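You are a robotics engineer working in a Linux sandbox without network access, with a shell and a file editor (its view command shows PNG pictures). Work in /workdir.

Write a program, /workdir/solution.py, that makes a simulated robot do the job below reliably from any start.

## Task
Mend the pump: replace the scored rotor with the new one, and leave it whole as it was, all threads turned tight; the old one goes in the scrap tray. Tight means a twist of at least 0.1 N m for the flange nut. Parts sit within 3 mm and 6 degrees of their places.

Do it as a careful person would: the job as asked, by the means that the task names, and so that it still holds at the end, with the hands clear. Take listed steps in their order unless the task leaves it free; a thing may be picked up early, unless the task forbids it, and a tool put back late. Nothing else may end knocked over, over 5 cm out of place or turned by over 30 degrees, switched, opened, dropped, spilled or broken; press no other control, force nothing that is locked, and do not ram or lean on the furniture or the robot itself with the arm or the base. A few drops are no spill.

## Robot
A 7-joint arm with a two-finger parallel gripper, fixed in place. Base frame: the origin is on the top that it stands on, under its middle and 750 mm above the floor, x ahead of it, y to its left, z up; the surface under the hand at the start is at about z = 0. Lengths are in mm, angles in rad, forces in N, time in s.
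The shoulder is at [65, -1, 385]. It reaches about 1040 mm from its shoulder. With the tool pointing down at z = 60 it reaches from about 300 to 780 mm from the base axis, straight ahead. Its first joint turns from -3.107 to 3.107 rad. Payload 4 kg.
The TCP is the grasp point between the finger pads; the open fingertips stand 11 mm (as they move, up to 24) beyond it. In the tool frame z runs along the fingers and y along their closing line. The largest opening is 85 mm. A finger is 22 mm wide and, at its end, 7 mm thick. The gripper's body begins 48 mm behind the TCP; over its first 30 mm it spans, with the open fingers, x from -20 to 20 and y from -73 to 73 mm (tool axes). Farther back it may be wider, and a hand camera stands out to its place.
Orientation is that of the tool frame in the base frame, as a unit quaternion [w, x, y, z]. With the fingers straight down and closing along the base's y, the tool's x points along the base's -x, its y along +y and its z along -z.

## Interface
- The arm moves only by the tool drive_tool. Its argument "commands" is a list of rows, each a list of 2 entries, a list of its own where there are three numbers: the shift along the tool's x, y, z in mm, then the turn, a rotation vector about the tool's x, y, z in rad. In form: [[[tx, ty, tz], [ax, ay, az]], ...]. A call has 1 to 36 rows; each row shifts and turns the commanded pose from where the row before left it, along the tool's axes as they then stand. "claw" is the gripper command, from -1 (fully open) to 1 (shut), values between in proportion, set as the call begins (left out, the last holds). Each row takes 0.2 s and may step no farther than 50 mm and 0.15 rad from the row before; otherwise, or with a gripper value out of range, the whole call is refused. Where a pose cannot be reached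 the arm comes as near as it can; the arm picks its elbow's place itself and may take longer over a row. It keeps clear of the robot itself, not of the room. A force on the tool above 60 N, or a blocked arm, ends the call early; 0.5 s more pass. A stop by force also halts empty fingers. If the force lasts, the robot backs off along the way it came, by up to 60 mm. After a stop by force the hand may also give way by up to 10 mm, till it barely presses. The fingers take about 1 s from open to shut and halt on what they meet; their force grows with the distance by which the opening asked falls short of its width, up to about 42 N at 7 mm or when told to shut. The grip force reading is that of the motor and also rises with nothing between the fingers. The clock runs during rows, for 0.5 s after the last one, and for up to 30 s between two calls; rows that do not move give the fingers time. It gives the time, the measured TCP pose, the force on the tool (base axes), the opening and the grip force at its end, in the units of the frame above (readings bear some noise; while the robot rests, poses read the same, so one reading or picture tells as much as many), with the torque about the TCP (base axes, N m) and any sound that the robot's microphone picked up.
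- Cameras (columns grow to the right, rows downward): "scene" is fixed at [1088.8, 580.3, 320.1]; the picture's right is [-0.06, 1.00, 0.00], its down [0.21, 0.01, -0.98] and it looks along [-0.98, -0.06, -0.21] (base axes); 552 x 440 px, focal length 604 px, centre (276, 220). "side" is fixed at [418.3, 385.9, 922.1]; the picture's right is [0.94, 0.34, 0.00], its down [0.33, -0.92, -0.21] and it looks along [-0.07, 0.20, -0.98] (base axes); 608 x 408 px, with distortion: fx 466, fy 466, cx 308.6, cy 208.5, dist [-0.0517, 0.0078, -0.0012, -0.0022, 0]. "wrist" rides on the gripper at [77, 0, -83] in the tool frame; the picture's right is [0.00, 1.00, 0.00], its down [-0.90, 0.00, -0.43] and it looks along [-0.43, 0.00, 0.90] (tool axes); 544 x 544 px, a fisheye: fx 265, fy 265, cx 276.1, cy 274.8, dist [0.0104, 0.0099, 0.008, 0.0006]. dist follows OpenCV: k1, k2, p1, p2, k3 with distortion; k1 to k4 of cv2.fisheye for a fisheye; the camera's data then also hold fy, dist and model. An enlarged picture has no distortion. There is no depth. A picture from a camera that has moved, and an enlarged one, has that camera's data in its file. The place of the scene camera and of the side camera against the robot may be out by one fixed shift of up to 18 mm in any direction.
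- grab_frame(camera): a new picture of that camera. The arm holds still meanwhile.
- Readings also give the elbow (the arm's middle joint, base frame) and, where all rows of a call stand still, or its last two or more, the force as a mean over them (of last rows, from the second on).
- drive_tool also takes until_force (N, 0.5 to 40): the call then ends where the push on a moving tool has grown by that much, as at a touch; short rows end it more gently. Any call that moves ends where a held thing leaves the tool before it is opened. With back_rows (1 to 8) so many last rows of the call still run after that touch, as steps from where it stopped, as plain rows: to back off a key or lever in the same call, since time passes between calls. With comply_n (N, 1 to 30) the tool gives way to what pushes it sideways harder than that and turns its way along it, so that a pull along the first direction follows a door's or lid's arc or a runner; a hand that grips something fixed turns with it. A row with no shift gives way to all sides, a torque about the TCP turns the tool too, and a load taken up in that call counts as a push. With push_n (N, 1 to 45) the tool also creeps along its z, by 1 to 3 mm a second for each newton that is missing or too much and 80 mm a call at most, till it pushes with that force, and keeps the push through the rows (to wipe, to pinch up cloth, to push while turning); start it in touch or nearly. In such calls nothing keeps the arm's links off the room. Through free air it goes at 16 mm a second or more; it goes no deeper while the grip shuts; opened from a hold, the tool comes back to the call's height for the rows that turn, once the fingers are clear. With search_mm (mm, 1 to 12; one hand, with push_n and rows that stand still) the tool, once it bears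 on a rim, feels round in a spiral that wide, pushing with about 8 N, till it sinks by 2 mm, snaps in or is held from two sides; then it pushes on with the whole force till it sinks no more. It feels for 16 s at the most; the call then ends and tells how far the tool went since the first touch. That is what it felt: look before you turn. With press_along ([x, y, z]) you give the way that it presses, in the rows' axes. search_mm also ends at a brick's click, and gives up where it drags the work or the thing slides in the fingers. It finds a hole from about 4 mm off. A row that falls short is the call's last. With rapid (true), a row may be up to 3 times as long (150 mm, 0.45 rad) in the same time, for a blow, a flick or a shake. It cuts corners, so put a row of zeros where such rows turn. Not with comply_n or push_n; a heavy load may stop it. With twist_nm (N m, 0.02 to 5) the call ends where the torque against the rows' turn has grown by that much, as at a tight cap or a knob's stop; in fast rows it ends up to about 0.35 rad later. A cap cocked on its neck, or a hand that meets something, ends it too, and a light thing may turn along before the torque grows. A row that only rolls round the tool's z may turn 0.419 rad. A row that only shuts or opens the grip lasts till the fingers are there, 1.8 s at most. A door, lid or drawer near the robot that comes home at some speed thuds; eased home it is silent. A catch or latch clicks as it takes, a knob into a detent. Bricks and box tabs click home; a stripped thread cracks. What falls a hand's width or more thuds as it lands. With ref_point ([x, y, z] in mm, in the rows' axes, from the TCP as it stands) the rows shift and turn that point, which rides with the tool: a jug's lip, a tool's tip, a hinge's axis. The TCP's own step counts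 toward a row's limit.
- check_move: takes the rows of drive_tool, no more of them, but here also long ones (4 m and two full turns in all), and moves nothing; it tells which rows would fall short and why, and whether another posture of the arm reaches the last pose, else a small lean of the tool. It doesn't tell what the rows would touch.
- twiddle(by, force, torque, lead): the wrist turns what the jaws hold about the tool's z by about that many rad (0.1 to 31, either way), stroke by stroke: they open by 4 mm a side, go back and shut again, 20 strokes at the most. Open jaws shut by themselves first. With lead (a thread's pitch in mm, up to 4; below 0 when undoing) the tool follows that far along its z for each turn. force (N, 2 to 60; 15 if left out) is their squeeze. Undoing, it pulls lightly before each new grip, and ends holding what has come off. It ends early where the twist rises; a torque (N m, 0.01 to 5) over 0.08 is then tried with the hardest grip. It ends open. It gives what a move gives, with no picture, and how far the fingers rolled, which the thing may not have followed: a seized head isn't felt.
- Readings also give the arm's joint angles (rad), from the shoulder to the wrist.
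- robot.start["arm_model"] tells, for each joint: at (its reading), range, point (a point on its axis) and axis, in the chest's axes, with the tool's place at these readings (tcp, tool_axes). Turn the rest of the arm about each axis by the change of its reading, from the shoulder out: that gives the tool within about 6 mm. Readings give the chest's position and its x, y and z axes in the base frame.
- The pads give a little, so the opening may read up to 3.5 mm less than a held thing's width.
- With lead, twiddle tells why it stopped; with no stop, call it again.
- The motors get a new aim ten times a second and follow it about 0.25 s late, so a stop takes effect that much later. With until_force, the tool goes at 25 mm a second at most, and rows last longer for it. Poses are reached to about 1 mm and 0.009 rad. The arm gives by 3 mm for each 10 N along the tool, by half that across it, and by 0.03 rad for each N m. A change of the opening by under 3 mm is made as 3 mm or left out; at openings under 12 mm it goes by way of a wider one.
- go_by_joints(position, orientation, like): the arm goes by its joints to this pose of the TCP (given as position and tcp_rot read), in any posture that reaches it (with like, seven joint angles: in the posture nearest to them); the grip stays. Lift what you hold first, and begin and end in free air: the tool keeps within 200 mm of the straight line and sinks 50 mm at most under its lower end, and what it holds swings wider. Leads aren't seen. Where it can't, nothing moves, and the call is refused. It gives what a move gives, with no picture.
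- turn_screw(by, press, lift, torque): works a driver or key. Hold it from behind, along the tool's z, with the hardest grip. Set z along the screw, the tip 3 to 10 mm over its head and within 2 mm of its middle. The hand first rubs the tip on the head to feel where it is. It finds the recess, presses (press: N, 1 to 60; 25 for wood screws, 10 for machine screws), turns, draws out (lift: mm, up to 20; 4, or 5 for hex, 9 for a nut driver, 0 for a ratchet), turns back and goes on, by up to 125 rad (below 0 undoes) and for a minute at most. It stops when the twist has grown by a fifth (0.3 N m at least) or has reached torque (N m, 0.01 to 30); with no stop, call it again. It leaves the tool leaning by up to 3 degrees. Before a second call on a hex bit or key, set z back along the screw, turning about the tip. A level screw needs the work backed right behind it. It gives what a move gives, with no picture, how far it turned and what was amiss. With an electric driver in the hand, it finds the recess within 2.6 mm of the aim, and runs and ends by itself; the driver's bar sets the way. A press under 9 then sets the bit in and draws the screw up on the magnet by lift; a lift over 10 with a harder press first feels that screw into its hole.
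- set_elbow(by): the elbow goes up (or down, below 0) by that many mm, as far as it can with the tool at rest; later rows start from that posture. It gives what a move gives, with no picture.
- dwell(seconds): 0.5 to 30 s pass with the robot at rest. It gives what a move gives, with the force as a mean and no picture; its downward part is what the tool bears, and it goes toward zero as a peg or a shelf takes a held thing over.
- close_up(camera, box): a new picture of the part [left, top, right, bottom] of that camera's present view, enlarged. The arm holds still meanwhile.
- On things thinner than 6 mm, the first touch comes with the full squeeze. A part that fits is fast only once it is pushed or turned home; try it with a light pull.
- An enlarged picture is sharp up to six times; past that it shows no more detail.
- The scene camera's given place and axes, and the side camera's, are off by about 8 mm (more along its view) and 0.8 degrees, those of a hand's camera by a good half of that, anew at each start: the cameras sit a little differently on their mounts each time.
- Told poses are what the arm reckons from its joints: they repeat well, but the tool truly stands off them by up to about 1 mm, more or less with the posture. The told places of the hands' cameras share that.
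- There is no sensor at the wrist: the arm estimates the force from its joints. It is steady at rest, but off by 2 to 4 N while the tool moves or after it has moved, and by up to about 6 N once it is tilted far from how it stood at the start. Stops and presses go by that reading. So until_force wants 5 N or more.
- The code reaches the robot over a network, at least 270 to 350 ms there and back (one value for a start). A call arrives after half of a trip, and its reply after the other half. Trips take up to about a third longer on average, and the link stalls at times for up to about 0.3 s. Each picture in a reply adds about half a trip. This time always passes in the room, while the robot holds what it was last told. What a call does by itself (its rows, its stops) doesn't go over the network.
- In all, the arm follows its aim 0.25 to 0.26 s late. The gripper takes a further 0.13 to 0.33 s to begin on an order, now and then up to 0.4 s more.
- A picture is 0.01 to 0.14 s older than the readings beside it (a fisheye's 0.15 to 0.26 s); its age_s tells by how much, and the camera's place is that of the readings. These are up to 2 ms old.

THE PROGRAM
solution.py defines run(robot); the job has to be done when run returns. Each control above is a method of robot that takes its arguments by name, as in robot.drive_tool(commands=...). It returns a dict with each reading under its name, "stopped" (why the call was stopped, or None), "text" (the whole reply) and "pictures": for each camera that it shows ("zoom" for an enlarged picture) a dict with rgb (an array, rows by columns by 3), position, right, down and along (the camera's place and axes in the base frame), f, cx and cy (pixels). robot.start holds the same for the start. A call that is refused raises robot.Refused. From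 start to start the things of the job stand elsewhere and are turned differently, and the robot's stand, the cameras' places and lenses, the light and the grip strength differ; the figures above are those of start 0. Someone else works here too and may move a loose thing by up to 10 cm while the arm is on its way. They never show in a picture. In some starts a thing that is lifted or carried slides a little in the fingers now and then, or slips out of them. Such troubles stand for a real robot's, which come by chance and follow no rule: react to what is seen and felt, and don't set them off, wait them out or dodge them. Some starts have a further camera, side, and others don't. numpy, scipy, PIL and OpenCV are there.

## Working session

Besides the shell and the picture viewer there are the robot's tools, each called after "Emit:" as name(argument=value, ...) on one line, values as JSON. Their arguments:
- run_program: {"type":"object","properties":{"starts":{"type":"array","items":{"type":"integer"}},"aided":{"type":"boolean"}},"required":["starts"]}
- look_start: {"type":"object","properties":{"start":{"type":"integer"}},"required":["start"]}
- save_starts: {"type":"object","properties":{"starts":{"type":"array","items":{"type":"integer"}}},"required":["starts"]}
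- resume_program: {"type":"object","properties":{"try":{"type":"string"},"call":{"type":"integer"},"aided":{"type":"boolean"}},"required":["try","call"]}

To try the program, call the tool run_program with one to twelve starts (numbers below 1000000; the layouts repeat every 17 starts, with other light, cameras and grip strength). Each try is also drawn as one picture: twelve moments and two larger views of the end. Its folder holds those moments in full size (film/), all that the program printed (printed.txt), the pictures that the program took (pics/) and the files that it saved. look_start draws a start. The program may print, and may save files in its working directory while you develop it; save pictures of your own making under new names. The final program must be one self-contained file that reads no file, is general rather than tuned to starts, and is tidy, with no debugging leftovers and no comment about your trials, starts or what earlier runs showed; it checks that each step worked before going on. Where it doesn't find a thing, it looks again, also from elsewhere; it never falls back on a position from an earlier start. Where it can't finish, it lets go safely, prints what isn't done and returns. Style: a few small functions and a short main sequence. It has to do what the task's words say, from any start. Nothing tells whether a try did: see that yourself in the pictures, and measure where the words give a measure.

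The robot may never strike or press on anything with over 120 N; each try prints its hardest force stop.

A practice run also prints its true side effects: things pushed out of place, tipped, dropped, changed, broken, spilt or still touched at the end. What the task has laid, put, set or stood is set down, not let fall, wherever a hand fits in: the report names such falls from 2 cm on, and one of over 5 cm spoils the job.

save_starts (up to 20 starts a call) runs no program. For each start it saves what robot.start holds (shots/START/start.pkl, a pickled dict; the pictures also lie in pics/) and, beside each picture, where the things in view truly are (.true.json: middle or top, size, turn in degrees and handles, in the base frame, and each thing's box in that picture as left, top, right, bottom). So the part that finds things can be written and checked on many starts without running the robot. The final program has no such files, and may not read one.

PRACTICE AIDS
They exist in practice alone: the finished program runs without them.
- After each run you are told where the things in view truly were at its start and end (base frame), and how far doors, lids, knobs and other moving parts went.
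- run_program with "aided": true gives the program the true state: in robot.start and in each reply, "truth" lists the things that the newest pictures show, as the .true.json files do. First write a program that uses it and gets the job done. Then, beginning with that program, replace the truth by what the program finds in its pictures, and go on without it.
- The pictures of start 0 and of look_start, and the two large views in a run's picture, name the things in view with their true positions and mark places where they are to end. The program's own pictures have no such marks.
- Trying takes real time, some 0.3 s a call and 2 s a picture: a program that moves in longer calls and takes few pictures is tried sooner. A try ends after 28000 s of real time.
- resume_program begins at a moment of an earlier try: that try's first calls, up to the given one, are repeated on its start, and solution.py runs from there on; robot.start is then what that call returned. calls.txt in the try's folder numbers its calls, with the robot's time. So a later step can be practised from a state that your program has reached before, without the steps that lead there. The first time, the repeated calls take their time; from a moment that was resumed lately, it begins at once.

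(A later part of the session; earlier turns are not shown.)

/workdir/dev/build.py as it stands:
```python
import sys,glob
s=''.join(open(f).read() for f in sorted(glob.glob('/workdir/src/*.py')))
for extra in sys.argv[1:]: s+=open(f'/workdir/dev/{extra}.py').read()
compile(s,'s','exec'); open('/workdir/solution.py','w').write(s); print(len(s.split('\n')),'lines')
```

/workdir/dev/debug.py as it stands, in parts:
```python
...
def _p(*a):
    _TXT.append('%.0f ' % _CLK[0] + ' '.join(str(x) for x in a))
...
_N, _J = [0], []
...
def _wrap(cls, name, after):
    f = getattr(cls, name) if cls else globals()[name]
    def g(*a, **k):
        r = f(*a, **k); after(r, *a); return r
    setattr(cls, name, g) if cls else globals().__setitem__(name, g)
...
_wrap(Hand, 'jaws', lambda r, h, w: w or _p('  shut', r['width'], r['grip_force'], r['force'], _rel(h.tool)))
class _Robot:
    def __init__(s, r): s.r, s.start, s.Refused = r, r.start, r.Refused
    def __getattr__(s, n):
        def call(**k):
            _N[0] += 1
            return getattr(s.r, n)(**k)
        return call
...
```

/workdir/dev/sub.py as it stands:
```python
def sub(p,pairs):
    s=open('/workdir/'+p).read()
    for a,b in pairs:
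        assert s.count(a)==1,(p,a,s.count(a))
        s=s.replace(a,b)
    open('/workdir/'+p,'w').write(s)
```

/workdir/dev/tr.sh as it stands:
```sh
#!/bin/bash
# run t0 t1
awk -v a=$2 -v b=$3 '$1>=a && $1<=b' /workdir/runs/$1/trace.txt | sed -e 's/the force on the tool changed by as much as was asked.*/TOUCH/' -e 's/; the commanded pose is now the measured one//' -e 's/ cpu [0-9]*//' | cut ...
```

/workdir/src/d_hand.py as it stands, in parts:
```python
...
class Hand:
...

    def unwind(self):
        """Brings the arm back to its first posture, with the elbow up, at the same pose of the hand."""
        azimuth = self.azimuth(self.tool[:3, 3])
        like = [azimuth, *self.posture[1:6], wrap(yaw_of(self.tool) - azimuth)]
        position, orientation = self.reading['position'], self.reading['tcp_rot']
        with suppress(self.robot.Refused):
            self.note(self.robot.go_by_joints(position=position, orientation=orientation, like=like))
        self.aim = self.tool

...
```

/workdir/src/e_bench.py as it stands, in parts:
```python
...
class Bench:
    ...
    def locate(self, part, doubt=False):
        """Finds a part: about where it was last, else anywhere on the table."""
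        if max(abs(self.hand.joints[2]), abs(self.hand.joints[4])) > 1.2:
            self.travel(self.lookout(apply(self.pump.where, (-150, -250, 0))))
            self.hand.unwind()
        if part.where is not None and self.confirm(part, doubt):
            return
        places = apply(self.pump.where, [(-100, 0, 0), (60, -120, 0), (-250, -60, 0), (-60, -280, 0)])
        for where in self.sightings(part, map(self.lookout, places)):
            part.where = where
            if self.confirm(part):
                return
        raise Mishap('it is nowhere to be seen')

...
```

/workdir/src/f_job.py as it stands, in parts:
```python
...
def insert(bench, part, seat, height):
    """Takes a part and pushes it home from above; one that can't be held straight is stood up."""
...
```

```bash
cd /workdir; for r in 046_start2009 047_start2008 048_start2006; do echo == $r; dev/tr.sh $r 0 3000 170; done; awk 'NR%6==0' runs/047_start2008/joints.txt
```

```text
== 046_start2009
1289   see nut 1 [0, 1] n 8 [-50.4 -0.1 44.8 y45.0 t0.2] 0.90 call 435
1289   plan [-50.4 -0.1 73.1 y-105.0 t0.0] in part [0.0 0.0 28.3 y-150.0 t0.0] call 435
1312    call 442 [-49.8 -0.3 72.9 y-106.9 t0.1] F [1.8, -0.3, 1.4] w 21.6 0.0 the twist at the wrist rose to the torque asked for ['fingers rolled: 0.035']
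1323   see nut 1 [3, 4] n 8 [-50.4 -0.3 45.2 y-15.5 t0.3] 0.92 call 450
1323 DONE nut 1 call 450
1332   see nut 2 [5, 6] n 8 [56.3 -47.2 62.7 y1.8 t3.7] 0.42 call 456
1340   see nut 2 [7, 8] n 74 [56.1 -23.1 6.0 y-58.7 t0.7] 0.73 call 462
1368   see nut 2 [9, 10] n 8 [55.9 -22.7 5.5 y1.6 t0.0] 0.88 call 468
1368   plan [61.3 -28.7 36.8 y131.6 t0.0] in part [5.1 -6.1 31.3 y129.9 t0.0] call 468
1385   shut 14.8 21.9 [1.6, -0.6, 2.2] [61.6 -29.1 36.9 y131.4 t0.2]
1385  hold nut 2 [8.5 -0.1 -31.4 y-129.8 t0.2] w 14.8 21.9 call 475
1398   see nut 2 [12] n 19 [49.0 -1.7 59.5 y99.2 t3.7] 0.94 call 480
1398   grasp [10.4 -0.5 -31.2 y-150.5 t3.9]
1401 !! nut 2: it is off the axis of the fingers
1412    call 486 [78.8 -82.7 30.4 y-90.1 t3.9] F [1.1, -0.5, 1.8] w 12.8 21.1 stopped in row 11: TOUCH
1424   see nut 2 [13, 14] n 74 [77.6 -95.7 -0.2 y-60.4 t0.1] 0.79 call 495
1453   see nut 2 [15, 16] n 8 [77.6 -95.3 -1.1 y-61.0 t0.3] 0.88 call 501
1453   plan [77.6 -95.3 27.2 y-91.0 t0.0] in part [-0.0 0.0 28.3 y-30.0 t0.0] call 501
1464   shut 12.8 21.6 [1.8, -1.1, 0.6] [77.8 -95.4 27.1 y-91.2 t0.1]
1464  hold nut 2 [-0.2 -0.2 -28.2 y30.3 t0.1] w 12.8 21.6 call 507
1472   see nut 2 [18] n 19 [49.7 -0.1 59.7 y-60.0 t0.6] 0.88 call 512
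1472   grasp [0.3 -0.4 -27.3 y30.3 t0.6]
1478    call 514 [50.6 0.2 80.2 y-90.2 t0.8] F [1.2, -0.5, 1.8] w 12.8 22.1 stopped in row 14: TOUCH
1539    call 515 [49.7 0.7 76.2 y-170.4 t0.8] F [0.2, -0.2, 0.9] w 21.2 0.1 None ['fingers rolled: 13.963']
1551   see nut 2 [19, 20] n 8 [49.5 -0.0 49.3 y39.8 t0.3] 0.91 call 523
1551   plan [49.5 -0.0 77.6 y-110.2 t0.0] in part [-0.0 -0.0 28.3 y-150.0 t0.0] call 523
1623    call 530 [50.5 0.8 74.5 y-170.3 t0.1] F [0.8, 0.2, 1.6] w 21.6 0.1 None ['fingers rolled: 13.614']
1636   see nut 2 [22, 23] n 8 [49.5 -0.2 46.8 y-20.1 t0.3] 0.92 call 538
1636   plan [49.5 -0.2 75.1 y-110.1 t0.0] in part [0.0 0.0 28.3 y-90.0 t0.0] call 538
1702    call 545 [50.3 0.5 73.0 y-101.4 t0.0] F [1.1, 0.7, 0.9] w 21.2 0.0 the twist at the wrist rose to the torque asked for ['fingers rolled: 9.809']
1714    call 546 [50.2 0.3 72.8 y-105.1 t0.1] F [0.7, 0.2, 0.2] w 21.6 0.0 the twist at the wrist rose to the torque asked for ['fingers rolled: 0.035']
1724   see nut 2 [25, 26] n 8 [49.6 0.0 44.6 y45.2 t0.6] 0.89 call 554
1724 DONE nut 2 call 554
1724 !! The pump is mended.
== 047_start2008
1291   see nut 1 [0, 1] n 74 [-73.7 -159.4 7.7 y127.9 t103.3] 0.80 call 505
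1319   see nut 1 [2, 3] n 8 [-73.7 -159.2 7.4 y127.4 t103.5] 0.90 call 511
1319   plan [-81.9 -148.5 26.1 y127.3 t0.0] in part [-21.4 -0.1 8.8 y0.3 t103.5] call 511
1336   shut 14.8 20.2 [-0.8, 0.2, 0.3] [-82.3 -147.5 25.9 y127.4 t0.1]
1336  hold nut 1 [-14.5 0.2 -18.5 y0.0 t103.5] w 14.8 20.2 call 518
1350    call 523 [7.3 -230.8 25.5 y-3.7 t66.0] F [-2.7, -3.1, 5.4] w 14.8 19.7 stopped in row 11: TOUCH
1365   see nut 1 [5, 6] n 74 [17.7 -231.6 -1.8 y-65.3 t0.0] 0.76 call 532
1394   see nut 1 [7, 8] n 8 [17.8 -231.7 -1.4 y-5.1 t0.2] 0.87 call 538
1394   plan [17.8 -231.7 26.9 y-95.1 t0.0] in part [0.0 -0.0 28.3 y-90.0 t0.0] call 538
1406   shut 12.8 19.9 [-0.9, -1.3, 1.1] [17.1 -231.7 26.7 y-95.1 t0.1]
1406  hold nut 1 [-0.1 0.7 -28.1 y90.0 t0.1] w 12.8 19.9 call 545
1414   see nut 1 [10] n 19 [-50.7 0.2 60.8 y-0.5 t0.0] 0.94 call 549
1414   grasp [0.2 -0.1 -27.4 y89.7 t0.1]
1421    call 551 [-50.1 0.2 79.8 y-89.8 t0.1] F [-2.0, -0.3, 0.4] w 12.8 19.4 stopped in row 15: TOUCH
1484    call 552 [-49.8 -0.0 76.8 y99.5 t0.7] F [-1.1, -0.9, 1.2] w 21.6 0.1 None ['fingers rolled: 15.533']
1516   see nut 1 [11, 12] n 8 [-50.3 0.2 48.4 y70.0 t0.4] 0.87 call 563
1516   plan [-50.3 0.2 76.7 y-80.0 t0.0] in part [0.0 0.0 28.3 y-150.0 t0.0] call 563
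1588    call 570 [-49.8 0.4 74.2 y179.7 t0.2] F [0.3, -1.1, 0.8] w 21.6 0.1 None ['fingers rolled: 14.312']
1600   see nut 1 [14, 15] n 8 [-50.2 0.0 46.1 y30.0 t0.5] 0.91 call 578
1600   plan [-50.2 0.0 74.4 y-120.0 t0.0] in part [0.0 0.0 28.3 y-150.0 t0.0] call 578
1664    call 585 [-50.7 0.1 73.2 y16.1 t0.6] F [1.6, -2.3, 0.4] w 21.6 0.1 the twist at the wrist rose to the torque asked for ['fingers rolled: 8.011']
1676    call 586 [-51.2 -0.1 73.0 y13.7 t0.4] F [-0.4, -0.1, 0.2] w 21.6 0.1 the twist at the wrist rose to the torque asked for ['fingers rolled: 0.035']
1688   see nut 1 [17, 18] n 8 [-50.1 -0.1 44.7 y45.4 t0.1] 0.90 call 594
1688 DONE nut 1 call 594
1696   see nut 2 [19, 20] n 8 [77.2 -95.9 -0.8 y60.4 t0.3] 0.86 call 600
1696   plan [77.2 -95.9 27.5 y-89.6 t0.0] in part [-0.0 -0.0 28.3 y-150.0 t0.0] call 600
1707   shut 12.8 20.0 [-0.3, -0.5, 1.0] [77.2 -95.7 27.4 y-89.5 t0.2]
1707  hold nut 2 [0.3 0.2 -28.2 y149.9 t0.2] w 12.8 20.0 call 606
1713   see nut 2 [22] n 19 [50.2 0.2 60.7 y59.5 t0.2] 0.87 call 610
1713   grasp [0.1 0.0 -27.8 y149.5 t0.4]
1719    call 612 [50.1 0.6 80.2 y-89.5 t0.2] F [0.8, -2.8, 0.6] w 12.8 19.4 stopped in row 11: TOUCH
1779    call 613 [50.1 0.5 78.2 y-159.8 t0.8] F [-0.1, -0.4, 0.5] w 21.6 0.1 None ['fingers rolled: 13.788']
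1790   see nut 2 [23, 24] n 8 [49.9 0.1 49.5 y-9.6 t0.2] 0.90 call 621
1790   plan [49.9 0.1 77.8 y-99.6 t0.0] in part [0.0 0.0 28.3 y-90.0 t0.0] call 621
1861    call 628 [50.2 1.1 75.7 y-159.7 t0.4] F [-1.4, -0.9, 1.4] w 21.6 0.1 None ['fingers rolled: 13.614']
1872   see nut 2 [26, 27] n 8 [49.8 0.6 46.2 y50.8 t0.2] 0.91 call 636
1872   plan [49.8 0.6 74.5 y-99.2 t0.0] in part [0.0 0.0 28.3 y-150.0 t0.0] call 636
1938    call 643 [49.8 0.8 73.2 y-102.8 t0.7] F [-1.5, -1.3, 0.2] w 21.6 0.0 the twist at the wrist rose to the torque asked for ['fingers rolled: 9.809']
1950    call 644 [49.7 0.4 73.0 y-104.9 t0.6] F [0.5, -1.9, -1.0] w 21.6 0.1 the twist at the wrist rose to the torque asked for ['fingers rolled: 0.035']
1960   see nut 2 [29, 30] n 8 [49.8 0.3 44.4 y-11.9 t0.4] 0.89 call 652
1960 DONE nut 2 call 652
1960 !! The pump is mended.
== 048_start2006
1614   see nut 1 [0, 1] n 8 None 0.00 call 605
1622   see nut 1 [2, 3] n 74 None 0.00 call 611
1622   see nut 1 [2, 3] n 235 None 0.00 call 611
1658   see nut 1 [4, 5] n 8 None 0.00 call 617
1667   see nut 1 [7] n 23 [80.1 -91.9 1.2 y1.6 t1.4] 0.70 call 623
1670   see nut 1 [8] n 54 [-24.9 23.0 57.0 y87.3 t94.4] 0.27 call 625
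1674   see nut 1 [9] n 54 [-399.4 -65.0 20.4 y164.1 t94.0] 0.34 call 627
1677   see nut 1 [10] n 54 [-384.1 -65.2 53.1 y-13.7 t103.4] 0.35 call 629
1681   see nut 1 [11] n 54 [-426.7 -53.1 12.1 y-113.4 t99.0] 0.29 call 631
1684   see nut 1 [12] n 54 [-484.8 127.7 42.1 y-114.1 t108.6] 0.41 call 633
1692   see nut 1 [14] n 54 [-48.0 -161.5 9.1 y-33.5 t1.2] 0.65 call 638
1704   see nut 1 [15, 16] n 8 [-49.1 -164.8 7.1 y28.9 t1.3] 0.51 call 645
1711   see nut 1 [17, 18] n 74 [-48.7 -159.5 -1.0 y26.6 t1.9] 0.66 call 651
1739   see nut 1 [19, 20] n 8 [-48.6 -159.4 -1.3 y28.1 t0.7] 0.85 call 658
1739   plan [-48.6 -159.4 27.0 y-61.9 t0.0] in part [0.0 0.0 28.3 y-90.0 t0.0] call 658
1751   shut 12.9 20.8 [1.5, -0.1, 0.0] [-48.6 -159.2 26.8 y-61.9 t0.1]
1751  hold nut 1 [0.2 -0.1 -28.1 y89.9 t0.1] w 12.9 20.8 call 665
1758   see nut 1 [22] n 19 [-49.9 0.1 60.8 y-0.1 t0.3] 0.89 call 669
1758   grasp [0.5 -0.4 -27.1 y89.8 t0.3]
1764    call 671 [-49.6 0.6 79.7 y-89.8 t0.2] F [1.6, 2.0, 0.0] w 12.9 21.0 stopped in row 14: TOUCH
1826    call 672 [-50.0 -0.2 76.8 y179.6 t0.7] F [1.7, -0.5, 1.6] w 21.7 0.1 None ['fingers rolled: 14.137']
1838   see nut 1 [23, 24] n 8 [-50.2 0.1 49.3 y30.1 t0.1] 0.88 call 680
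1838   plan [-50.2 0.1 77.6 y-119.9 t0.0] in part [0.0 0.0 28.3 y-150.0 t0.0] call 680
1909    call 687 [-49.3 0.1 74.9 y-179.9 t0.3] F [0.4, 0.3, -0.4] w 21.7 0.1 None ['fingers rolled: 13.614']
1922   see nut 1 [26, 27] n 8 [-50.4 0.2 46.6 y30.7 t0.2] 0.87 call 695
1922   plan [-50.4 0.2 74.9 y-119.3 t0.0] in part [-0.0 -0.0 28.3 y-150.0 t0.0] call 695
1988    call 702 [-49.6 -0.3 73.3 y-103.6 t0.2] F [-0.2, 1.4, -0.4] w 21.7 0.0 the twist at the wrist rose to the torque asked for ['fingers rolled: 9.809']
2000    call 703 [-49.7 -0.5 73.0 y-105.6 t0.2] F [0.1, 0.9, -0.4] w 21.7 0.0 the twist at the wrist rose to the torque asked for ['fingers rolled: 0.035']
2010   see nut 1 [29, 30] n 8 [-50.3 0.2 44.7 y45.6 t0.2] 0.86 call 711
2010 DONE nut 1 call 711
2018   see nut 2 [31, 32] n 8 [80.1 -92.3 0.1 y59.9 t0.4] 0.82 call 717
2018   plan [80.1 -92.3 28.4 y-90.1 t0.0] in part [-0.0 -0.0 28.3 y-150.0 t0.0] call 717
2029   shut 12.9 21.1 [1.6, -1.2, 0.7] [80.1 -92.3 28.5 y-90.1 t0.0]
2029  hold nut 2 [0.0 0.0 -28.4 y150.0 t0.0] w 12.9 21.1 call 723
2036   see nut 2 [34] n 19 [50.0 1.0 58.2 y60.3 t1.8] 0.87 call 728
2036   grasp [-0.6 -0.3 -29.7 y150.4 t1.8]
2042    call 730 [51.1 -0.5 82.2 y-90.4 t1.9] F [1.6, -1.9, -1.5] w 13.3 20.6 stopped in row 14: TOUCH
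2103    call 731 [50.7 0.3 79.3 y-160.8 t1.8] F [3.8, -0.5, -0.3] w 21.7 0.0 None ['fingers rolled: 13.788']
2114   see nut 2 [35, 36] n 8 [49.8 0.1 48.9 y-10.5 t0.1] 0.88 call 739
2114   plan [49.8 0.1 77.2 y-100.5 t0.0] in part [0.0 0.0 28.3 y-90.0 t0.0] call 739
2185    call 746 [49.9 -0.5 74.2 y-161.1 t0.3] F [3.0, 0.0, -2.4] w 21.7 0.1 None ['fingers rolled: 13.614']
2196   see nut 2 [38, 39] n 8 [49.7 0.3 46.1 y49.0 t0.4] 0.85 call 754
2196   plan [49.7 0.3 74.4 y-101.0 t0.0] in part [-0.0 -0.0 28.3 y-150.0 t0.0] call 754
2262    call 761 [50.3 -0.3 72.0 y-103.1 t0.3] F [3.2, 0.7, -1.7] w 21.7 0.1 the twist at the wrist rose to the torque asked for ['fingers rolled: 9.809']
2274    call 762 [50.2 -0.6 71.9 y-106.5 t0.1] F [3.6, 0.8, -1.5] w 20.6 0.1 the twist at the wrist rose to the torque asked for ['fingers rolled: 0.035']
2285   see nut 2 [41, 42] n 8 [49.8 -0.2 45.0 y46.1 t0.5] 0.85 call 770
2285 DONE nut 2 call 770
2285 !! The pump is mended.
(506, 0.94, 0.78, 0.32, 1.7, -0.34, 0.72, -1.23, 423.0, 330.0, 135.0)
(515, 0.47, 0.88, -0.66, 1.69, 0.7, 0.82, 1.55, 373.0, 375.0, 136.0)
(521, 0.0, 1.71, -0.84, 2.16, 0.16, -1.44, 1.09, 493.0, 379.0, 61.0)
(527, 0.12, 1.52, -1.64, 1.22, -1.59, -1.65, 1.0, 547.0, 346.0, 135.0)
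(536, 0.21, 1.52, -1.65, 1.27, -1.59, -1.66, 0.87, 501.0, 386.0, 135.0)
(544, 0.2, 1.68, -1.54, 1.27, -1.48, -1.52, 0.78, 501.0, 386.0, 26.0)
(551, 0.57, 1.59, -1.58, 1.44, -1.55, -1.57, 0.36, 290.0, 502.0, 80.0)
(557, 0.95, 0.84, -0.15, 1.52, 0.16, 0.79, -1.94, 332.0, 459.0, 135.0)
(566, 1.06, 0.88, -0.13, 1.44, 0.14, 0.84, -2.03, 290.0, 502.0, 135.0)
(572, 1.23, 0.85, 0.34, 1.53, -0.35, 0.82, -1.54, 333.0, 460.0, 135.0)
(581, 1.34, 0.88, 0.35, 1.46, -0.36, 0.86, -1.66, 290.0, 501.0, 135.0)
(587, 1.05, 0.87, -0.16, 1.46, 0.18, 0.82, -0.26, 289.0, 501.0, 135.0)
(595, 0.96, 1.07, 0.3, 1.0, -0.29, 1.11, -1.47, 491.0, 480.0, 134.0)
(604, 1.05, 1.18, 0.29, 0.98, -0.31, 1.01, -1.55, 448.0, 524.0, 63.0)
(611, 1.2, 1.14, 0.29, 1.0, -0.31, 1.04, -1.7, 361.0, 573.0, 87.0)
(617, 1.1, 1.03, 0.25, 1.08, -0.24, 1.06, -1.64, 403.0, 530.0, 135.0)
(626, 1.2, 1.1, 0.28, 1.0, -0.29, 1.07, -1.88, 361.0, 572.0, 113.0)
(632, 1.1, 1.03, 0.25, 1.07, -0.25, 1.06, -1.64, 404.0, 530.0, 135.0)
(641, 1.2, 1.11, 0.29, 1.0, -0.29, 1.07, -1.87, 361.0, 572.0, 109.0)
(647, 1.1, 1.03, 0.25, 1.08, -0.24, 1.05, -1.64, 403.0, 530.0, 135.0)
```

```bash
cd /workdir; cat > /tmp/ed6.py <<'EOF'
import sys; sys.path.insert(0,'/workdir/dev')
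from sub import sub
sub('src/d_hand.py',[('''    def unwind(self):''','''    def wound_up(self):
        """Whether leaning work has left the elbow swung to the side or the wrist flipped."""
        return max(abs(self.joints[2]), abs(self.joints[4])) > 1.2 or self.joints[5] < -0.6

    def unwind(self):''')])
sub('src/e_bench.py',[("if max(abs(self.hand.joints[2]), abs(self.hand.joints[4])) > 1.2:","if self.hand.wound_up():")])
sub('dev/debug.py',[("class _Robot:","_wrap(Hand, 'unwind', lambda r, h: _p(' UNWIND', h.joints, 'call', _N[0]))\nclass _Robot:")])
EOF
python3 /tmp/ed6.py; python3 dev/build.py debug
```

```text
1271 lines
```

Emit:
run_program(starts=[1127,3001,3002,3003,3004,3005,3006,3007,3008,3009,3010,3011])

```text
start 1127: the program ran to its end; ended at 1475 s after 470 calls; force stops 0; side effects: none; picture: runs/049_start1127/film.png
truly, at the start (base frame, mm): new rotor middle [110.0, 388.0, 33.0], turned -45.0 degrees; pump cover middle [325.0, 537.0, 49.0], turned 45.0 degrees; flange nut middle [290.0, 502.0, 51.0], turned 45.0 degrees; flange nut middle [361.0, 573.0, 51.0], turned 45.0 degrees; scored rotor middle [325.0, 537.0, 46.0], turned 45.0 degrees; pump scrap top [452.0, 693.0, 4.0], turned 45.0 degrees; leaflet middle [123.0, 673.0, 133.0], turned 35.0 degrees; red flat connector middle [-3.0, 258.0, 8.0], turned -45.0 degrees; blue flat connector middle [32.0, 223.0, 8.0], turned -45.0 degrees; yellow flat connector middle [67.0, 188.0, 8.0], turned -45.0 degrees
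truly, at the end (base frame, mm): new rotor middle [325.0, 538.0, 46.0], turned -15.0 degrees; pump cover middle [325.0, 538.0, 49.0], turned 45.0 degrees; flange nut middle [290.0, 502.0, 51.0], turned 89.0 degrees; flange nut middle [361.0, 573.0, 51.0], turned -89.0 degrees; scored rotor middle [447.0, 683.0, 37.0], turned 45.0 degrees; pump scrap top [452.0, 693.0, 4.0], turned 45.0 degrees; scrap tray middle [452.0, 693.0, 16.0], turned 45.0 degrees; leaflet middle [123.0, 673.0, 133.0], turned 35.0 degrees; bolt middle [622.0, 863.0, 9.0], turned 45.0 degrees
840 cover: the fingers met something on the way down
1472 The pump is mended.
cpu 53

start 3001: the program ran to its end; ended at 1548 s after 477 calls; force stops 0; side effects: none; picture: runs/049_start3001/film.png
truly, at the start (base frame, mm): new rotor middle [189.0, 367.0, 33.0], turned 4.0 degrees; pump cover middle [254.0, 537.0, 49.0], turned 45.0 degrees; flange nut middle [219.0, 502.0, 51.0], turned 45.0 degrees; flange nut middle [290.0, 573.0, 51.0], turned 45.0 degrees; scored rotor middle [254.0, 537.0, 46.0], turned 45.0 degrees; pump scrap top [382.0, 693.0, 4.0], turned 45.0 degrees; yellow flat connector middle [-3.0, 188.0, 8.0], turned -45.0 degrees; blue flat connector middle [-39.0, 223.0, 8.0], turned -45.0 degrees
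truly, at the end (base frame, mm): new rotor middle [254.0, 537.0, 46.0], turned -14.0 degrees; pump cover middle [255.0, 538.0, 49.0], turned 45.0 degrees; flange nut middle [219.0, 502.0, 51.0], turned 90.0 degrees; flange nut middle [290.0, 573.0, 51.0], turned -87.0 degrees; scored rotor middle [377.0, 683.0, 37.0], turned 45.0 degrees; pump scrap top [382.0, 693.0, 4.0], turned 45.0 degrees; scrap tray middle [382.0, 693.0, 16.0], turned 45.0 degrees; leaflet middle [88.0, 716.0, 133.0], turned 35.0 degrees; bolt middle [551.0, 863.0, 9.0], turned 45.0 degrees
807 new rotor: the fingers missed it
1544 The pump is mended.
cpu 97

start 3002: the program ran to its end; ended at 1429 s after 435 calls; force stops 0; side effects: none; picture: runs/049_start3002/film.png
truly, at the start (base frame, mm): new rotor middle [304.0, 598.0, 33.0], turned -160.0 degrees; pump cover middle [361.0, 502.0, 49.0], turned 45.0 degrees; flange nut middle [325.0, 467.0, 51.0], turned 45.0 degrees; flange nut middle [396.0, 537.0, 51.0], turned 45.0 degrees; scored rotor middle [361.0, 502.0, 46.0], turned 45.0 degrees; pump scrap top [488.0, 658.0, 4.0], turned 45.0 degrees; leaflet middle [209.0, 725.0, 133.0], turned 43.0 degrees; red flat connector middle [32.0, 223.0, 8.0], turned -45.0 degrees; blue flat connector middle [67.0, 188.0, 8.0], turned -45.0 degrees; yellow flat connector middle [103.0, 152.0, 8.0], turned -45.0 degrees
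truly, at the end (base frame, mm): new rotor middle [361.0, 502.0, 46.0], turned -135.0 degrees; pump cover middle [361.0, 502.0, 49.0], turned 45.0 degrees; flange nut middle [325.0, 467.0, 51.0], turned 81.0 degrees; flange nut middle [396.0, 537.0, 51.0], turned -99.0 degrees; scored rotor middle [481.0, 648.0, 37.0], turned 45.0 degrees; pump scrap top [488.0, 658.0, 4.0], turned 45.0 degrees; scrap tray middle [488.0, 658.0, 16.0], turned 45.0 degrees; leaflet middle [209.0, 725.0, 133.0], turned 43.0 degrees; bolt middle [657.0, 827.0, 9.0], turned 45.0 degrees
1426 The pump is mended.
cpu 43

start 3003: the program ran to its end; ended at 1437 s after 431 calls; force stops 0; side effects: none; picture: runs/049_start3003/film.png
truly, at the start (base frame, mm): new rotor middle [297.0, 353.0, 33.0], turned -99.0 degrees; pump cover middle [510.0, 250.0, 49.0], turned 0.0 degrees; flange nut middle [460.0, 250.0, 51.0], turned 0.0 degrees; flange nut middle [560.0, 250.0, 51.0], turned 0.0 degrees; scored rotor middle [510.0, 250.0, 46.0], turned 0.0 degrees; pump scrap top [710.0, 270.0, 4.0], turned 0.0 degrees; leaflet middle [600.0, 467.0, 133.0], turned -2.0 degrees; scrap tray middle [710.0, 270.0, 16.0], turned 0.0 degrees
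truly, at the end (base frame, mm): new rotor middle [510.0, 250.0, 46.0], turned -120.0 degrees; pump cover middle [511.0, 250.0, 49.0], turned 0.0 degrees; flange nut middle [460.0, 250.0, 51.0], turned 35.0 degrees; flange nut middle [560.0, 250.0, 51.0], turned 35.0 degrees; scored rotor middle [699.0, 265.0, 37.0], turned 0.0 degrees; pump scrap top [710.0, 270.0, 4.0], turned 0.0 degrees; leaflet middle [600.0, 467.0, 133.0], turned -2.0 degrees; scrap tray middle [710.0, 270.0, 16.0], turned 0.0 degrees; bolt middle [950.0, 270.0, 9.0], turned 0.0 degrees
1434 The pump is mended.
cpu 42

start 3004: the program ran to its end; ended at 1846 s after 570 calls; force stops 0; side effects: none; picture: runs/049_start3004/film.png
truly, at the start (base frame, mm): new rotor middle [240.0, 575.0, 33.0], turned 82.0 degrees; pump cover middle [361.0, 573.0, 49.0], turned 45.0 degrees; flange nut middle [325.0, 537.0, 51.0], turned 45.0 degrees; flange nut middle [396.0, 608.0, 51.0], turned 45.0 degrees; scored rotor middle [361.0, 573.0, 46.0], turned 45.0 degrees; pump scrap top [488.0, 728.0, 4.0], turned 45.0 degrees
truly, at the end (base frame, mm): new rotor middle [361.0, 573.0, 46.0], turned 105.0 degrees; pump cover middle [361.0, 573.0, 49.0], turned 45.0 degrees; flange nut middle [325.0, 537.0, 51.0], turned 139.0 degrees; flange nut middle [396.0, 608.0, 51.0], turned -160.0 degrees; scored rotor middle [482.0, 719.0, 37.0], turned 45.0 degrees; pump scrap top [488.0, 728.0, 4.0], turned 45.0 degrees; scrap tray middle [488.0, 728.0, 16.0], turned 45.0 degrees; leaflet middle [130.0, 724.0, 133.0], turned 35.0 degrees; bolt middle [657.0, 898.0, 9.0], turned 45.0 degrees
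640 nut 2: it slipped out of the fingers
944 nut 1: it slipped out of the fingers
1184 nut 1: it is off the axis of the fingers
1843 The pump is mended.
cpu 160

start 3005: the program ran to its end; ended at 1480 s after 430 calls; force stops 0; side effects: none; picture: runs/049_start3005/film.png
truly, at the start (base frame, mm): new rotor middle [246.0, 479.0, 37.0], turned 149.0 degrees; pump cover middle [361.0, 573.0, 49.0], turned 45.0 degrees; flange nut middle [325.0, 537.0, 51.0], turned 45.0 degrees; flange nut middle [396.0, 608.0, 51.0], turned 45.0 degrees; scored rotor middle [361.0, 573.0, 46.0], turned 45.0 degrees; pump scrap top [488.0, 728.0, 4.0], turned 45.0 degrees; hook-up chart middle [-328.0, 356.0, 158.0], turned 45.0 degrees; red flat connector middle [32.0, 294.0, 8.0], turned -45.0 degrees; blue flat connector middle [68.0, 258.0, 8.0], turned -45.0 degrees; yellow flat connector middle [103.0, 223.0, 8.0], turned -45.0 degrees
truly, at the end (base frame, mm): new rotor middle [361.0, 573.0, 46.0], turned 166.0 degrees; pump cover middle [361.0, 573.0, 49.0], turned 45.0 degrees; flange nut middle [325.0, 537.0, 51.0], turned -97.0 degrees; flange nut middle [396.0, 608.0, 51.0], turned 144.0 degrees; scored rotor middle [482.0, 718.0, 37.0], turned 44.0 degrees; pump scrap top [488.0, 728.0, 4.0], turned 45.0 degrees; scrap tray middle [488.0, 728.0, 16.0], turned 45.0 degrees; leaflet middle [254.0, 813.0, 133.0], turned 46.0 degrees; bolt middle [658.0, 898.0, 9.0], turned 45.0 degrees
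1477 The pump is mended.
cpu 43

start 3006: the program ran to its end; ended at 1397 s after 430 calls; force stops 0; side effects: none; picture: runs/049_start3006/film.png
truly, at the start (base frame, mm): new rotor middle [292.0, 399.0, 33.0], turned -47.0 degrees; pump cover middle [510.0, 200.0, 49.0], turned 0.0 degrees; flange nut middle [460.0, 200.0, 51.0], turned 0.0 degrees; flange nut middle [560.0, 200.0, 51.0], turned 0.0 degrees; scored rotor middle [510.0, 200.0, 46.0], turned 0.0 degrees; pump scrap top [710.0, 220.0, 4.0], turned 0.0 degrees; scrap tray middle [710.0, 220.0, 16.0], turned 0.0 degrees
truly, at the end (base frame, mm): new rotor middle [510.0, 200.0, 46.0], turned -60.0 degrees; pump cover middle [511.0, 200.0, 49.0], turned 0.0 degrees; flange nut middle [460.0, 200.0, 51.0], turned 39.0 degrees; flange nut middle [560.0, 200.0, 51.0], turned 42.0 degrees; scored rotor middle [699.0, 216.0, 37.0], turned 2.0 degrees; pump scrap top [710.0, 220.0, 4.0], turned 0.0 degrees; scrap tray middle [710.0, 220.0, 16.0], turned 0.0 degrees; leaflet middle [587.0, 460.0, 133.0], turned 13.0 degrees; bolt middle [950.0, 220.0, 9.0], turned 0.0 degrees
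1394 The pump is mended.
cpu 43

start 3007: the program ran to its end; ended at 1461 s after 430 calls; force stops 0; side effects: none; picture: runs/049_start3007/film.png
truly, at the start (base frame, mm): new rotor middle [462.0, 329.0, 33.0], turned -6.0 degrees; pump cover middle [710.0, 150.0, 49.0], turned 0.0 degrees; flange nut middle [660.0, 150.0, 51.0], turned 0.0 degrees; flange nut middle [760.0, 150.0, 51.0], turned 0.0 degrees; scored rotor middle [710.0, 150.0, 46.0], turned 0.0 degrees; pump scrap top [910.0, 170.0, 4.0], turned 0.0 degrees; yellow flat connector middle [281.0, 85.0, 8.0], turned -90.0 degrees
truly, at the end (base frame, mm): new rotor middle [710.0, 150.0, 46.0], turned 0.0 degrees; pump cover middle [711.0, 150.0, 49.0], turned 0.0 degrees; flange nut middle [660.0, 150.0, 51.0], turned -137.0 degrees; flange nut middle [760.0, 150.0, 51.0], turned 104.0 degrees; scored rotor middle [899.0, 167.0, 37.0], turned -1.0 degrees; pump scrap top [910.0, 170.0, 4.0], turned 0.0 degrees; scrap tray middle [910.0, 170.0, 16.0], turned 0.0 degrees; leaflet middle [748.0, 401.0, 133.0], turned 4.0 degrees; bolt middle [1150.0, 170.0, 9.0], turned 0.0 degrees
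1458 The pump is mended.
cpu 43

start 3008: the program ran to its end; ended at 1513 s after 438 calls; force stops 0; side effects: none; picture: runs/049_start3008/film.png
truly, at the start (base frame, mm): new rotor middle [390.0, 610.0, 33.0], turned 31.0 degrees; pump cover middle [254.0, 608.0, 49.0], turned 45.0 degrees; flange nut middle [219.0, 573.0, 51.0], turned 45.0 degrees; flange nut middle [290.0, 644.0, 51.0], turned 45.0 degrees; scored rotor middle [254.0, 608.0, 46.0], turned 45.0 degrees; pump scrap top [382.0, 764.0, 4.0], turned 45.0 degrees; scrap tray middle [382.0, 764.0, 16.0], turned 45.0 degrees
truly, at the end (base frame, mm): new rotor middle [255.0, 608.0, 46.0], turned 45.0 degrees; pump cover middle [255.0, 609.0, 49.0], turned 45.0 degrees; flange nut middle [219.0, 573.0, 51.0], turned 80.0 degrees; flange nut middle [290.0, 644.0, 51.0], turned -39.0 degrees; scored rotor middle [377.0, 753.0, 37.0], turned 50.0 degrees; pump scrap top [382.0, 764.0, 4.0], turned 45.0 degrees; scrap tray middle [382.0, 764.0, 16.0], turned 45.0 degrees; leaflet middle [120.0, 846.0, 133.0], turned 42.0 degrees; bolt middle [551.0, 933.0, 9.0], turned 45.0 degrees
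638 nut 2: it slipped out of the fingers
1510 The pump is mended.
cpu 68

start 3009: the program ran to its end; ended at 1450 s after 433 calls; force stops 0; side effects: none; picture: runs/049_start3009/film.png
truly, at the start (base frame, mm): new rotor middle [153.0, 451.0, 33.0], turned 165.0 degrees; pump cover middle [325.0, 537.0, 49.0], turned 45.0 degrees; flange nut middle [290.0, 502.0, 51.0], turned 45.0 degrees; flange nut middle [361.0, 573.0, 51.0], turned 45.0 degrees; scored rotor middle [325.0, 537.0, 46.0], turned 45.0 degrees; pump scrap top [452.0, 693.0, 4.0], turned 45.0 degrees; scrap tray middle [452.0, 693.0, 16.0], turned 45.0 degrees
truly, at the end (base frame, mm): new rotor middle [325.0, 537.0, 46.0], turned 165.0 degrees; pump cover middle [325.0, 537.0, 49.0], turned 45.0 degrees; flange nut middle [290.0, 502.0, 51.0], turned 88.0 degrees; flange nut middle [361.0, 573.0, 51.0], turned -92.0 degrees; scored rotor middle [447.0, 683.0, 37.0], turned 45.0 degrees; pump scrap top [452.0, 693.0, 4.0], turned 45.0 degrees; scrap tray middle [452.0, 693.0, 16.0], turned 45.0 degrees; leaflet middle [138.0, 764.0, 133.0], turned 44.0 degrees; bolt middle [622.0, 863.0, 9.0], turned 45.0 degrees
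1447 The pump is mended.
cpu 43

start 3010: the program ran to its end; ended at 3 s after 2 calls; force stops 0; side effects: none; picture: runs/049_start3010/film.png
truly, at the start (base frame, mm): new rotor middle [500.0, 443.0, 33.0], turned 1.0 degrees; pump cover middle [325.0, 537.0, 49.0], turned 45.0 degrees; flange nut middle [290.0, 502.0, 51.0], turned 45.0 degrees; flange nut middle [361.0, 573.0, 51.0], turned 45.0 degrees; scored rotor middle [325.0, 537.0, 46.0], turned 45.0 degrees; pump scrap top [452.0, 693.0, 4.0], turned 45.0 degrees; leaflet middle [135.0, 592.0, 133.0], turned 43.0 degrees; red flat connector middle [-3.0, 258.0, 8.0], turned -45.0 degrees; blue flat connector middle [32.0, 223.0, 8.0], turned -45.0 degrees; yellow flat connector middle [67.0, 188.0, 8.0], turned -45.0 degrees; hook-up chart middle [-363.0, 321.0, 158.0], turned 45.0 degrees
truly, at the end (base frame, mm): new rotor middle [500.0, 443.0, 33.0], turned 1.0 degrees; pump cover middle [325.0, 537.0, 49.0], turned 45.0 degrees; flange nut middle [290.0, 502.0, 51.0], turned 45.0 degrees; flange nut middle [361.0, 573.0, 51.0], turned 45.0 degrees; scored rotor middle [325.0, 537.0, 46.0], turned 45.0 degrees; pump scrap top [452.0, 693.0, 4.0], turned 45.0 degrees; leaflet middle [135.0, 592.0, 133.0], turned 43.0 degrees; red flat connector middle [-3.0, 258.0, 8.0], turned -45.0 degrees; blue flat connector middle [32.0, 223.0, 8.0], turned -45.0 degrees; yellow flat connector middle [67.0, 188.0, 8.0], turned -45.0 degrees; hook-up chart middle [-363.0, 321.0, 158.0], turned 45.0 degrees
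1 Stopped, as stopped in row 2: the arm was blocked (arm near the robot's body); the commanded pose is now the measured one. Not done: find pump, calibrate camera, find rotor and tray, take off nuts, take off cover, scrap old rotor, fit new rotor, fit cover, fit nuts.
cpu 0

start 3011: the program ran to its end; ended at 3 s after 2 calls; force stops 0; side effects: none; picture: runs/049_start3011/film.png
truly, at the start (base frame, mm): new rotor middle [272.0, 414.0, 33.0], turned -110.0 degrees; pump cover middle [325.0, 537.0, 49.0], turned 45.0 degrees; flange nut middle [290.0, 502.0, 51.0], turned 45.0 degrees; flange nut middle [361.0, 573.0, 51.0], turned 45.0 degrees; scored rotor middle [325.0, 537.0, 46.0], turned 45.0 degrees; pump scrap top [452.0, 693.0, 4.0], turned 45.0 degrees; red flat connector middle [-3.0, 258.0, 8.0], turned -45.0 degrees; blue flat connector middle [32.0, 223.0, 8.0], turned -45.0 degrees; hook-up chart middle [-363.0, 321.0, 158.0], turned 45.0 degrees; yellow flat connector middle [67.0, 188.0, 8.0], turned -45.0 degrees; leaflet middle [137.0, 753.0, 133.0], turned 48.0 degrees
truly, at the end (base frame, mm): new rotor middle [272.0, 414.0, 33.0], turned -110.0 degrees; pump cover middle [325.0, 537.0, 49.0], turned 45.0 degrees; flange nut middle [290.0, 502.0, 51.0], turned 45.0 degrees; flange nut middle [361.0, 573.0, 51.0], turned 45.0 degrees; scored rotor middle [325.0, 537.0, 46.0], turned 45.0 degrees; pump scrap top [452.0, 693.0, 4.0], turned 45.0 degrees; red flat connector middle [-3.0, 258.0, 8.0], turned -45.0 degrees; blue flat connector middle [32.0, 223.0, 8.0], turned -45.0 degrees; hook-up chart middle [-363.0, 321.0, 158.0], turned 45.0 degrees; leaflet middle [137.0, 753.0, 133.0], turned 48.0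 degrees; yellow flat connector middle [67.0, 188.0, 8.0], turned -45.0 degrees
2 Stopped, as stopped in row 2: the arm was blocked (arm near the robot's body); the commanded pose is now the measured one. Not done: find pump, calibrate camera, find rotor and tray, take off nuts, take off cover, scrap old rotor, fit new rotor, fit cover, fit nuts.
cpu 0
```

```bash
cd /workdir; for r in 3010 3011 3009 3005; do echo == $r; head -3 runs/049_start$r/joints.txt; head -3 runs/049_start$r/calls.txt | cut -c1-400; done; head -5 runs/049_start3010/trace.txt; ls runs/049_start3010 runs/049_start3010/pics; grep -c UNWIND runs/049_*/trace.txt
```

```text
== 3010
(0, 1.56, 0.48, -0.13, 1.63, 0.07, 1.03, 1.43, 22.0, 459.0, 290.0)
(1, 1.55, 0.46, -0.14, 1.61, 0.07, 1.07, 1.42, 21.0, 460.0, 304.0)
(2, 1.55, 0.46, -0.14, 1.61, 0.07, 1.07, 1.42, 22.0, 459.0, 303.0)
1 1.1 s drive_tool
2 2.5 s drive_tool
== 3011
(0, 1.69, 0.51, -0.15, 1.63, 0.09, 1.01, 1.28, -43.0, 458.0, 275.0)
(1, 1.61, 0.5, -0.27, 1.59, 0.15, 1.07, 1.22, -44.0, 458.0, 297.0)
(2, 1.61, 0.5, -0.27, 1.59, 0.15, 1.07, 1.22, -43.0, 458.0, 296.0)
1 1.7 s drive_tool
2 3.2 s drive_tool
== 3009
(0, 0.8, 0.55, -0.02, 1.48, 0.01, 1.11, 2.32, 404.0, 364.0, 295.0)
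(1, 0.78, 0.48, -0.04, 1.31, 0.02, 1.35, 2.31, 403.0, 364.0, 380.0)
(2, 0.78, 0.48, -0.04, 1.31, 0.02, 1.35, 2.31, 403.0, 364.0, 380.0)
1 1.8 s drive_tool
2 3.2 s dwell
3 3.6 s grab_frame
== 3005
(0, 1.69, 0.48, -0.23, 1.54, 0.12, 1.14, 1.2, -66.0, 455.0, 320.0)
(1, 1.6, 0.44, -0.38, 1.41, 0.16, 1.32, 1.16, -66.0, 454.0, 380.0)
(2, 1.6, 0.44, -0.38, 1.41, 0.16, 1.32, 1.16, -66.0, 454.0, 380.0)
1 2.0 s drive_tool
2 3.5 s dwell
3 3.9 s grab_frame
1    call 1 [21.4 459.6 303.8 y-179.9 t0.2] F [0.0, 1.3, 1.3] w 85.1 0.0 stopped in row 2: the arm was blocked (arm near the robot's body); the commanded pose is now the measured one []
1 !! Stopped, as stopped in row 2: the arm was blocked (arm near the robot's body); the commanded pose is now the measured one. Not done: find pump, calibrate camera, find rotor and tray, take off nuts, take off cover, scrap old rotor, fit new rotor, fit cover, fit nuts.
runs/049_start3010:
calls.txt
film
film.png
joints.txt
log.pkl
pics
printed.txt
solution.py
trace.txt

runs/049_start3010/pics:
000_scene.json
000_scene.png
000_side.json
000_side.png
000_wrist.json
000_wrist.png
runs/049_start1127/trace.txt:0
runs/049_start3001/trace.txt:0
runs/049_start3002/trace.txt:0
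runs/049_start3003/trace.txt:0
runs/049_start3004/trace.txt:2
runs/049_start3005/trace.txt:0
runs/049_start3006/trace.txt:0
runs/049_start3007/trace.txt:0
runs/049_start3008/trace.txt:0
runs/049_start3009/trace.txt:0
runs/049_start3010/trace.txt:0
runs/049_start3011/trace.txt:0
```

View /workdir/runs/049_start3010/film.png

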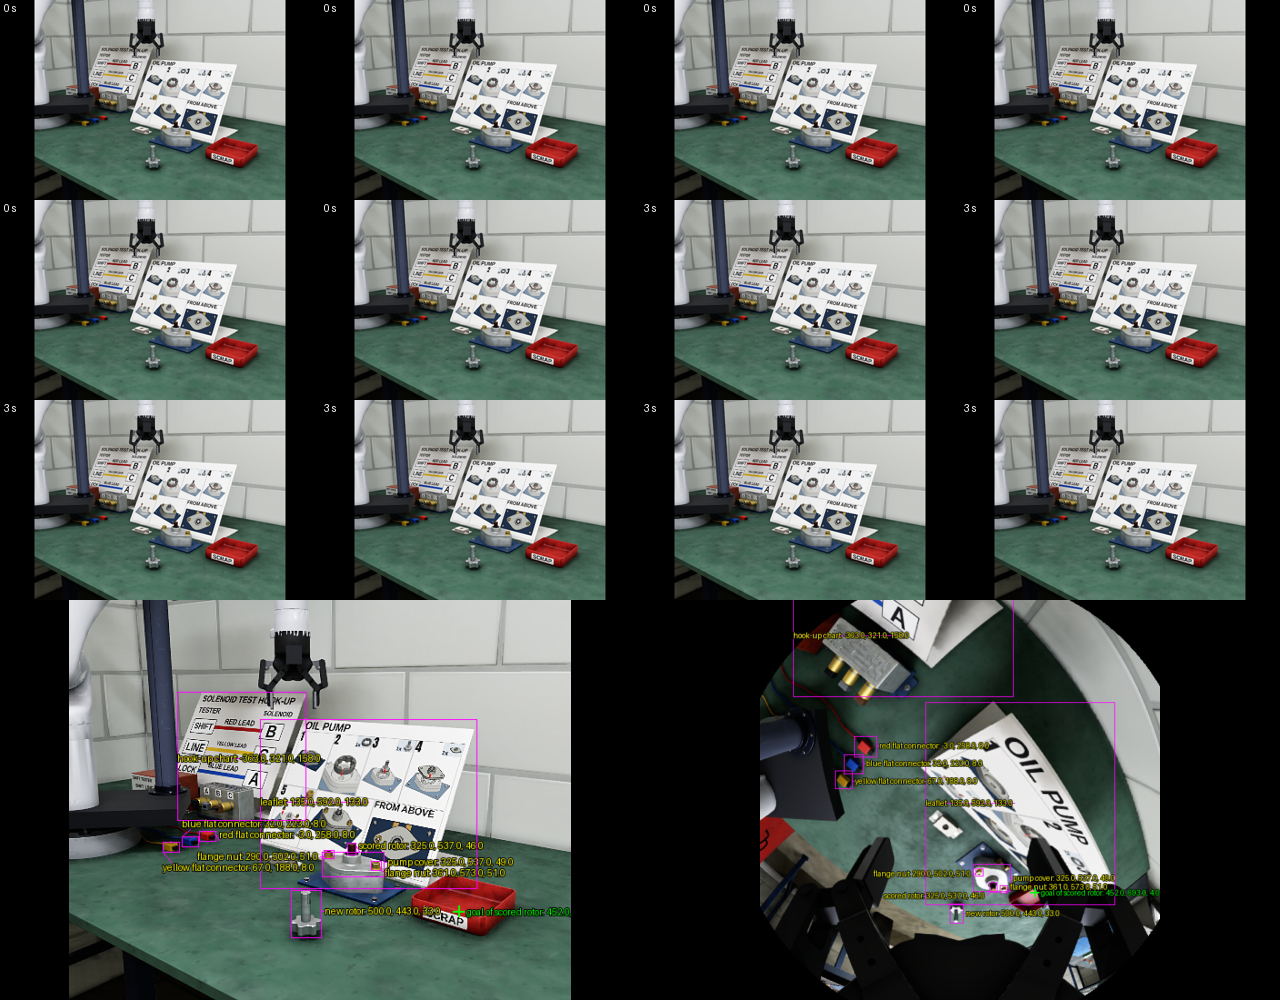

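Emit:
save_starts(starts=[3010,3011,3005,3012,3013,3014,3015,3016,3017,3018,3019,3020,3021,3022,3023,3024,3025,3026,3027,3028])

```text
shots/3010: start.pkl, pics/000_scene.true.json, pics/000_wrist.true.json, pics/000_side.true.json
shots/3011: start.pkl, pics/000_scene.true.json, pics/000_wrist.true.json, pics/000_side.true.json
shots/3005: start.pkl, pics/000_scene.true.json, pics/000_wrist.true.json, pics/000_side.true.json
shots/3012: start.pkl, pics/000_scene.true.json, pics/000_wrist.true.json, pics/000_side.true.json
shots/3013: start.pkl, pics/000_scene.true.json, pics/000_wrist.true.json, pics/000_side.true.json
shots/3014: start.pkl, pics/000_scene.true.json, pics/000_wrist.true.json, pics/000_side.true.json
shots/3015: start.pkl, pics/000_scene.true.json, pics/000_wrist.true.json, pics/000_side.true.json
shots/3016: start.pkl, pics/000_scene.true.json, pics/000_wrist.true.json, pics/000_side.true.json
shots/3017: start.pkl, pics/000_scene.true.json, pics/000_wrist.true.json, pics/000_side.true.json
shots/3018: start.pkl, pics/000_scene.true.json, pics/000_wrist.true.json, pics/000_side.true.json
shots/3019: start.pkl, pics/000_scene.true.json, pics/000_wrist.true.json, pics/000_side.true.json
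shots/3020: start.pkl, pics/000_scene.true.json, pics/000_wrist.true.json, pics/000_side.true.json
shots/3021: start.pkl, pics/000_scene.true.json, pics/000_wrist.true.json, pics/000_side.true.json
shots/3022: start.pkl, pics/000_scene.true.json, pics/000_wrist.true.json, pics/000_side.true.json
shots/3023: start.pkl, pics/000_scene.true.json, pics/000_wrist.true.json, pics/000_side.true.json
shots/3024: start.pkl, pics/000_scene.true.json, pics/000_wrist.true.json, pics/000_side.true.json
shots/3025: start.pkl, pics/000_scene.true.json, pics/000_wrist.true.json, pics/000_side.true.json
shots/3026: start.pkl, pics/000_scene.true.json, pics/000_wrist.true.json, pics/000_side.true.json
shots/3027: start.pkl, pics/000_scene.true.json, pics/000_wrist.true.json, pics/000_side.true.json
shots/3028: start.pkl, pics/000_scene.true.json, pics/000_wrist.true.json, pics/000_side.true.json
```

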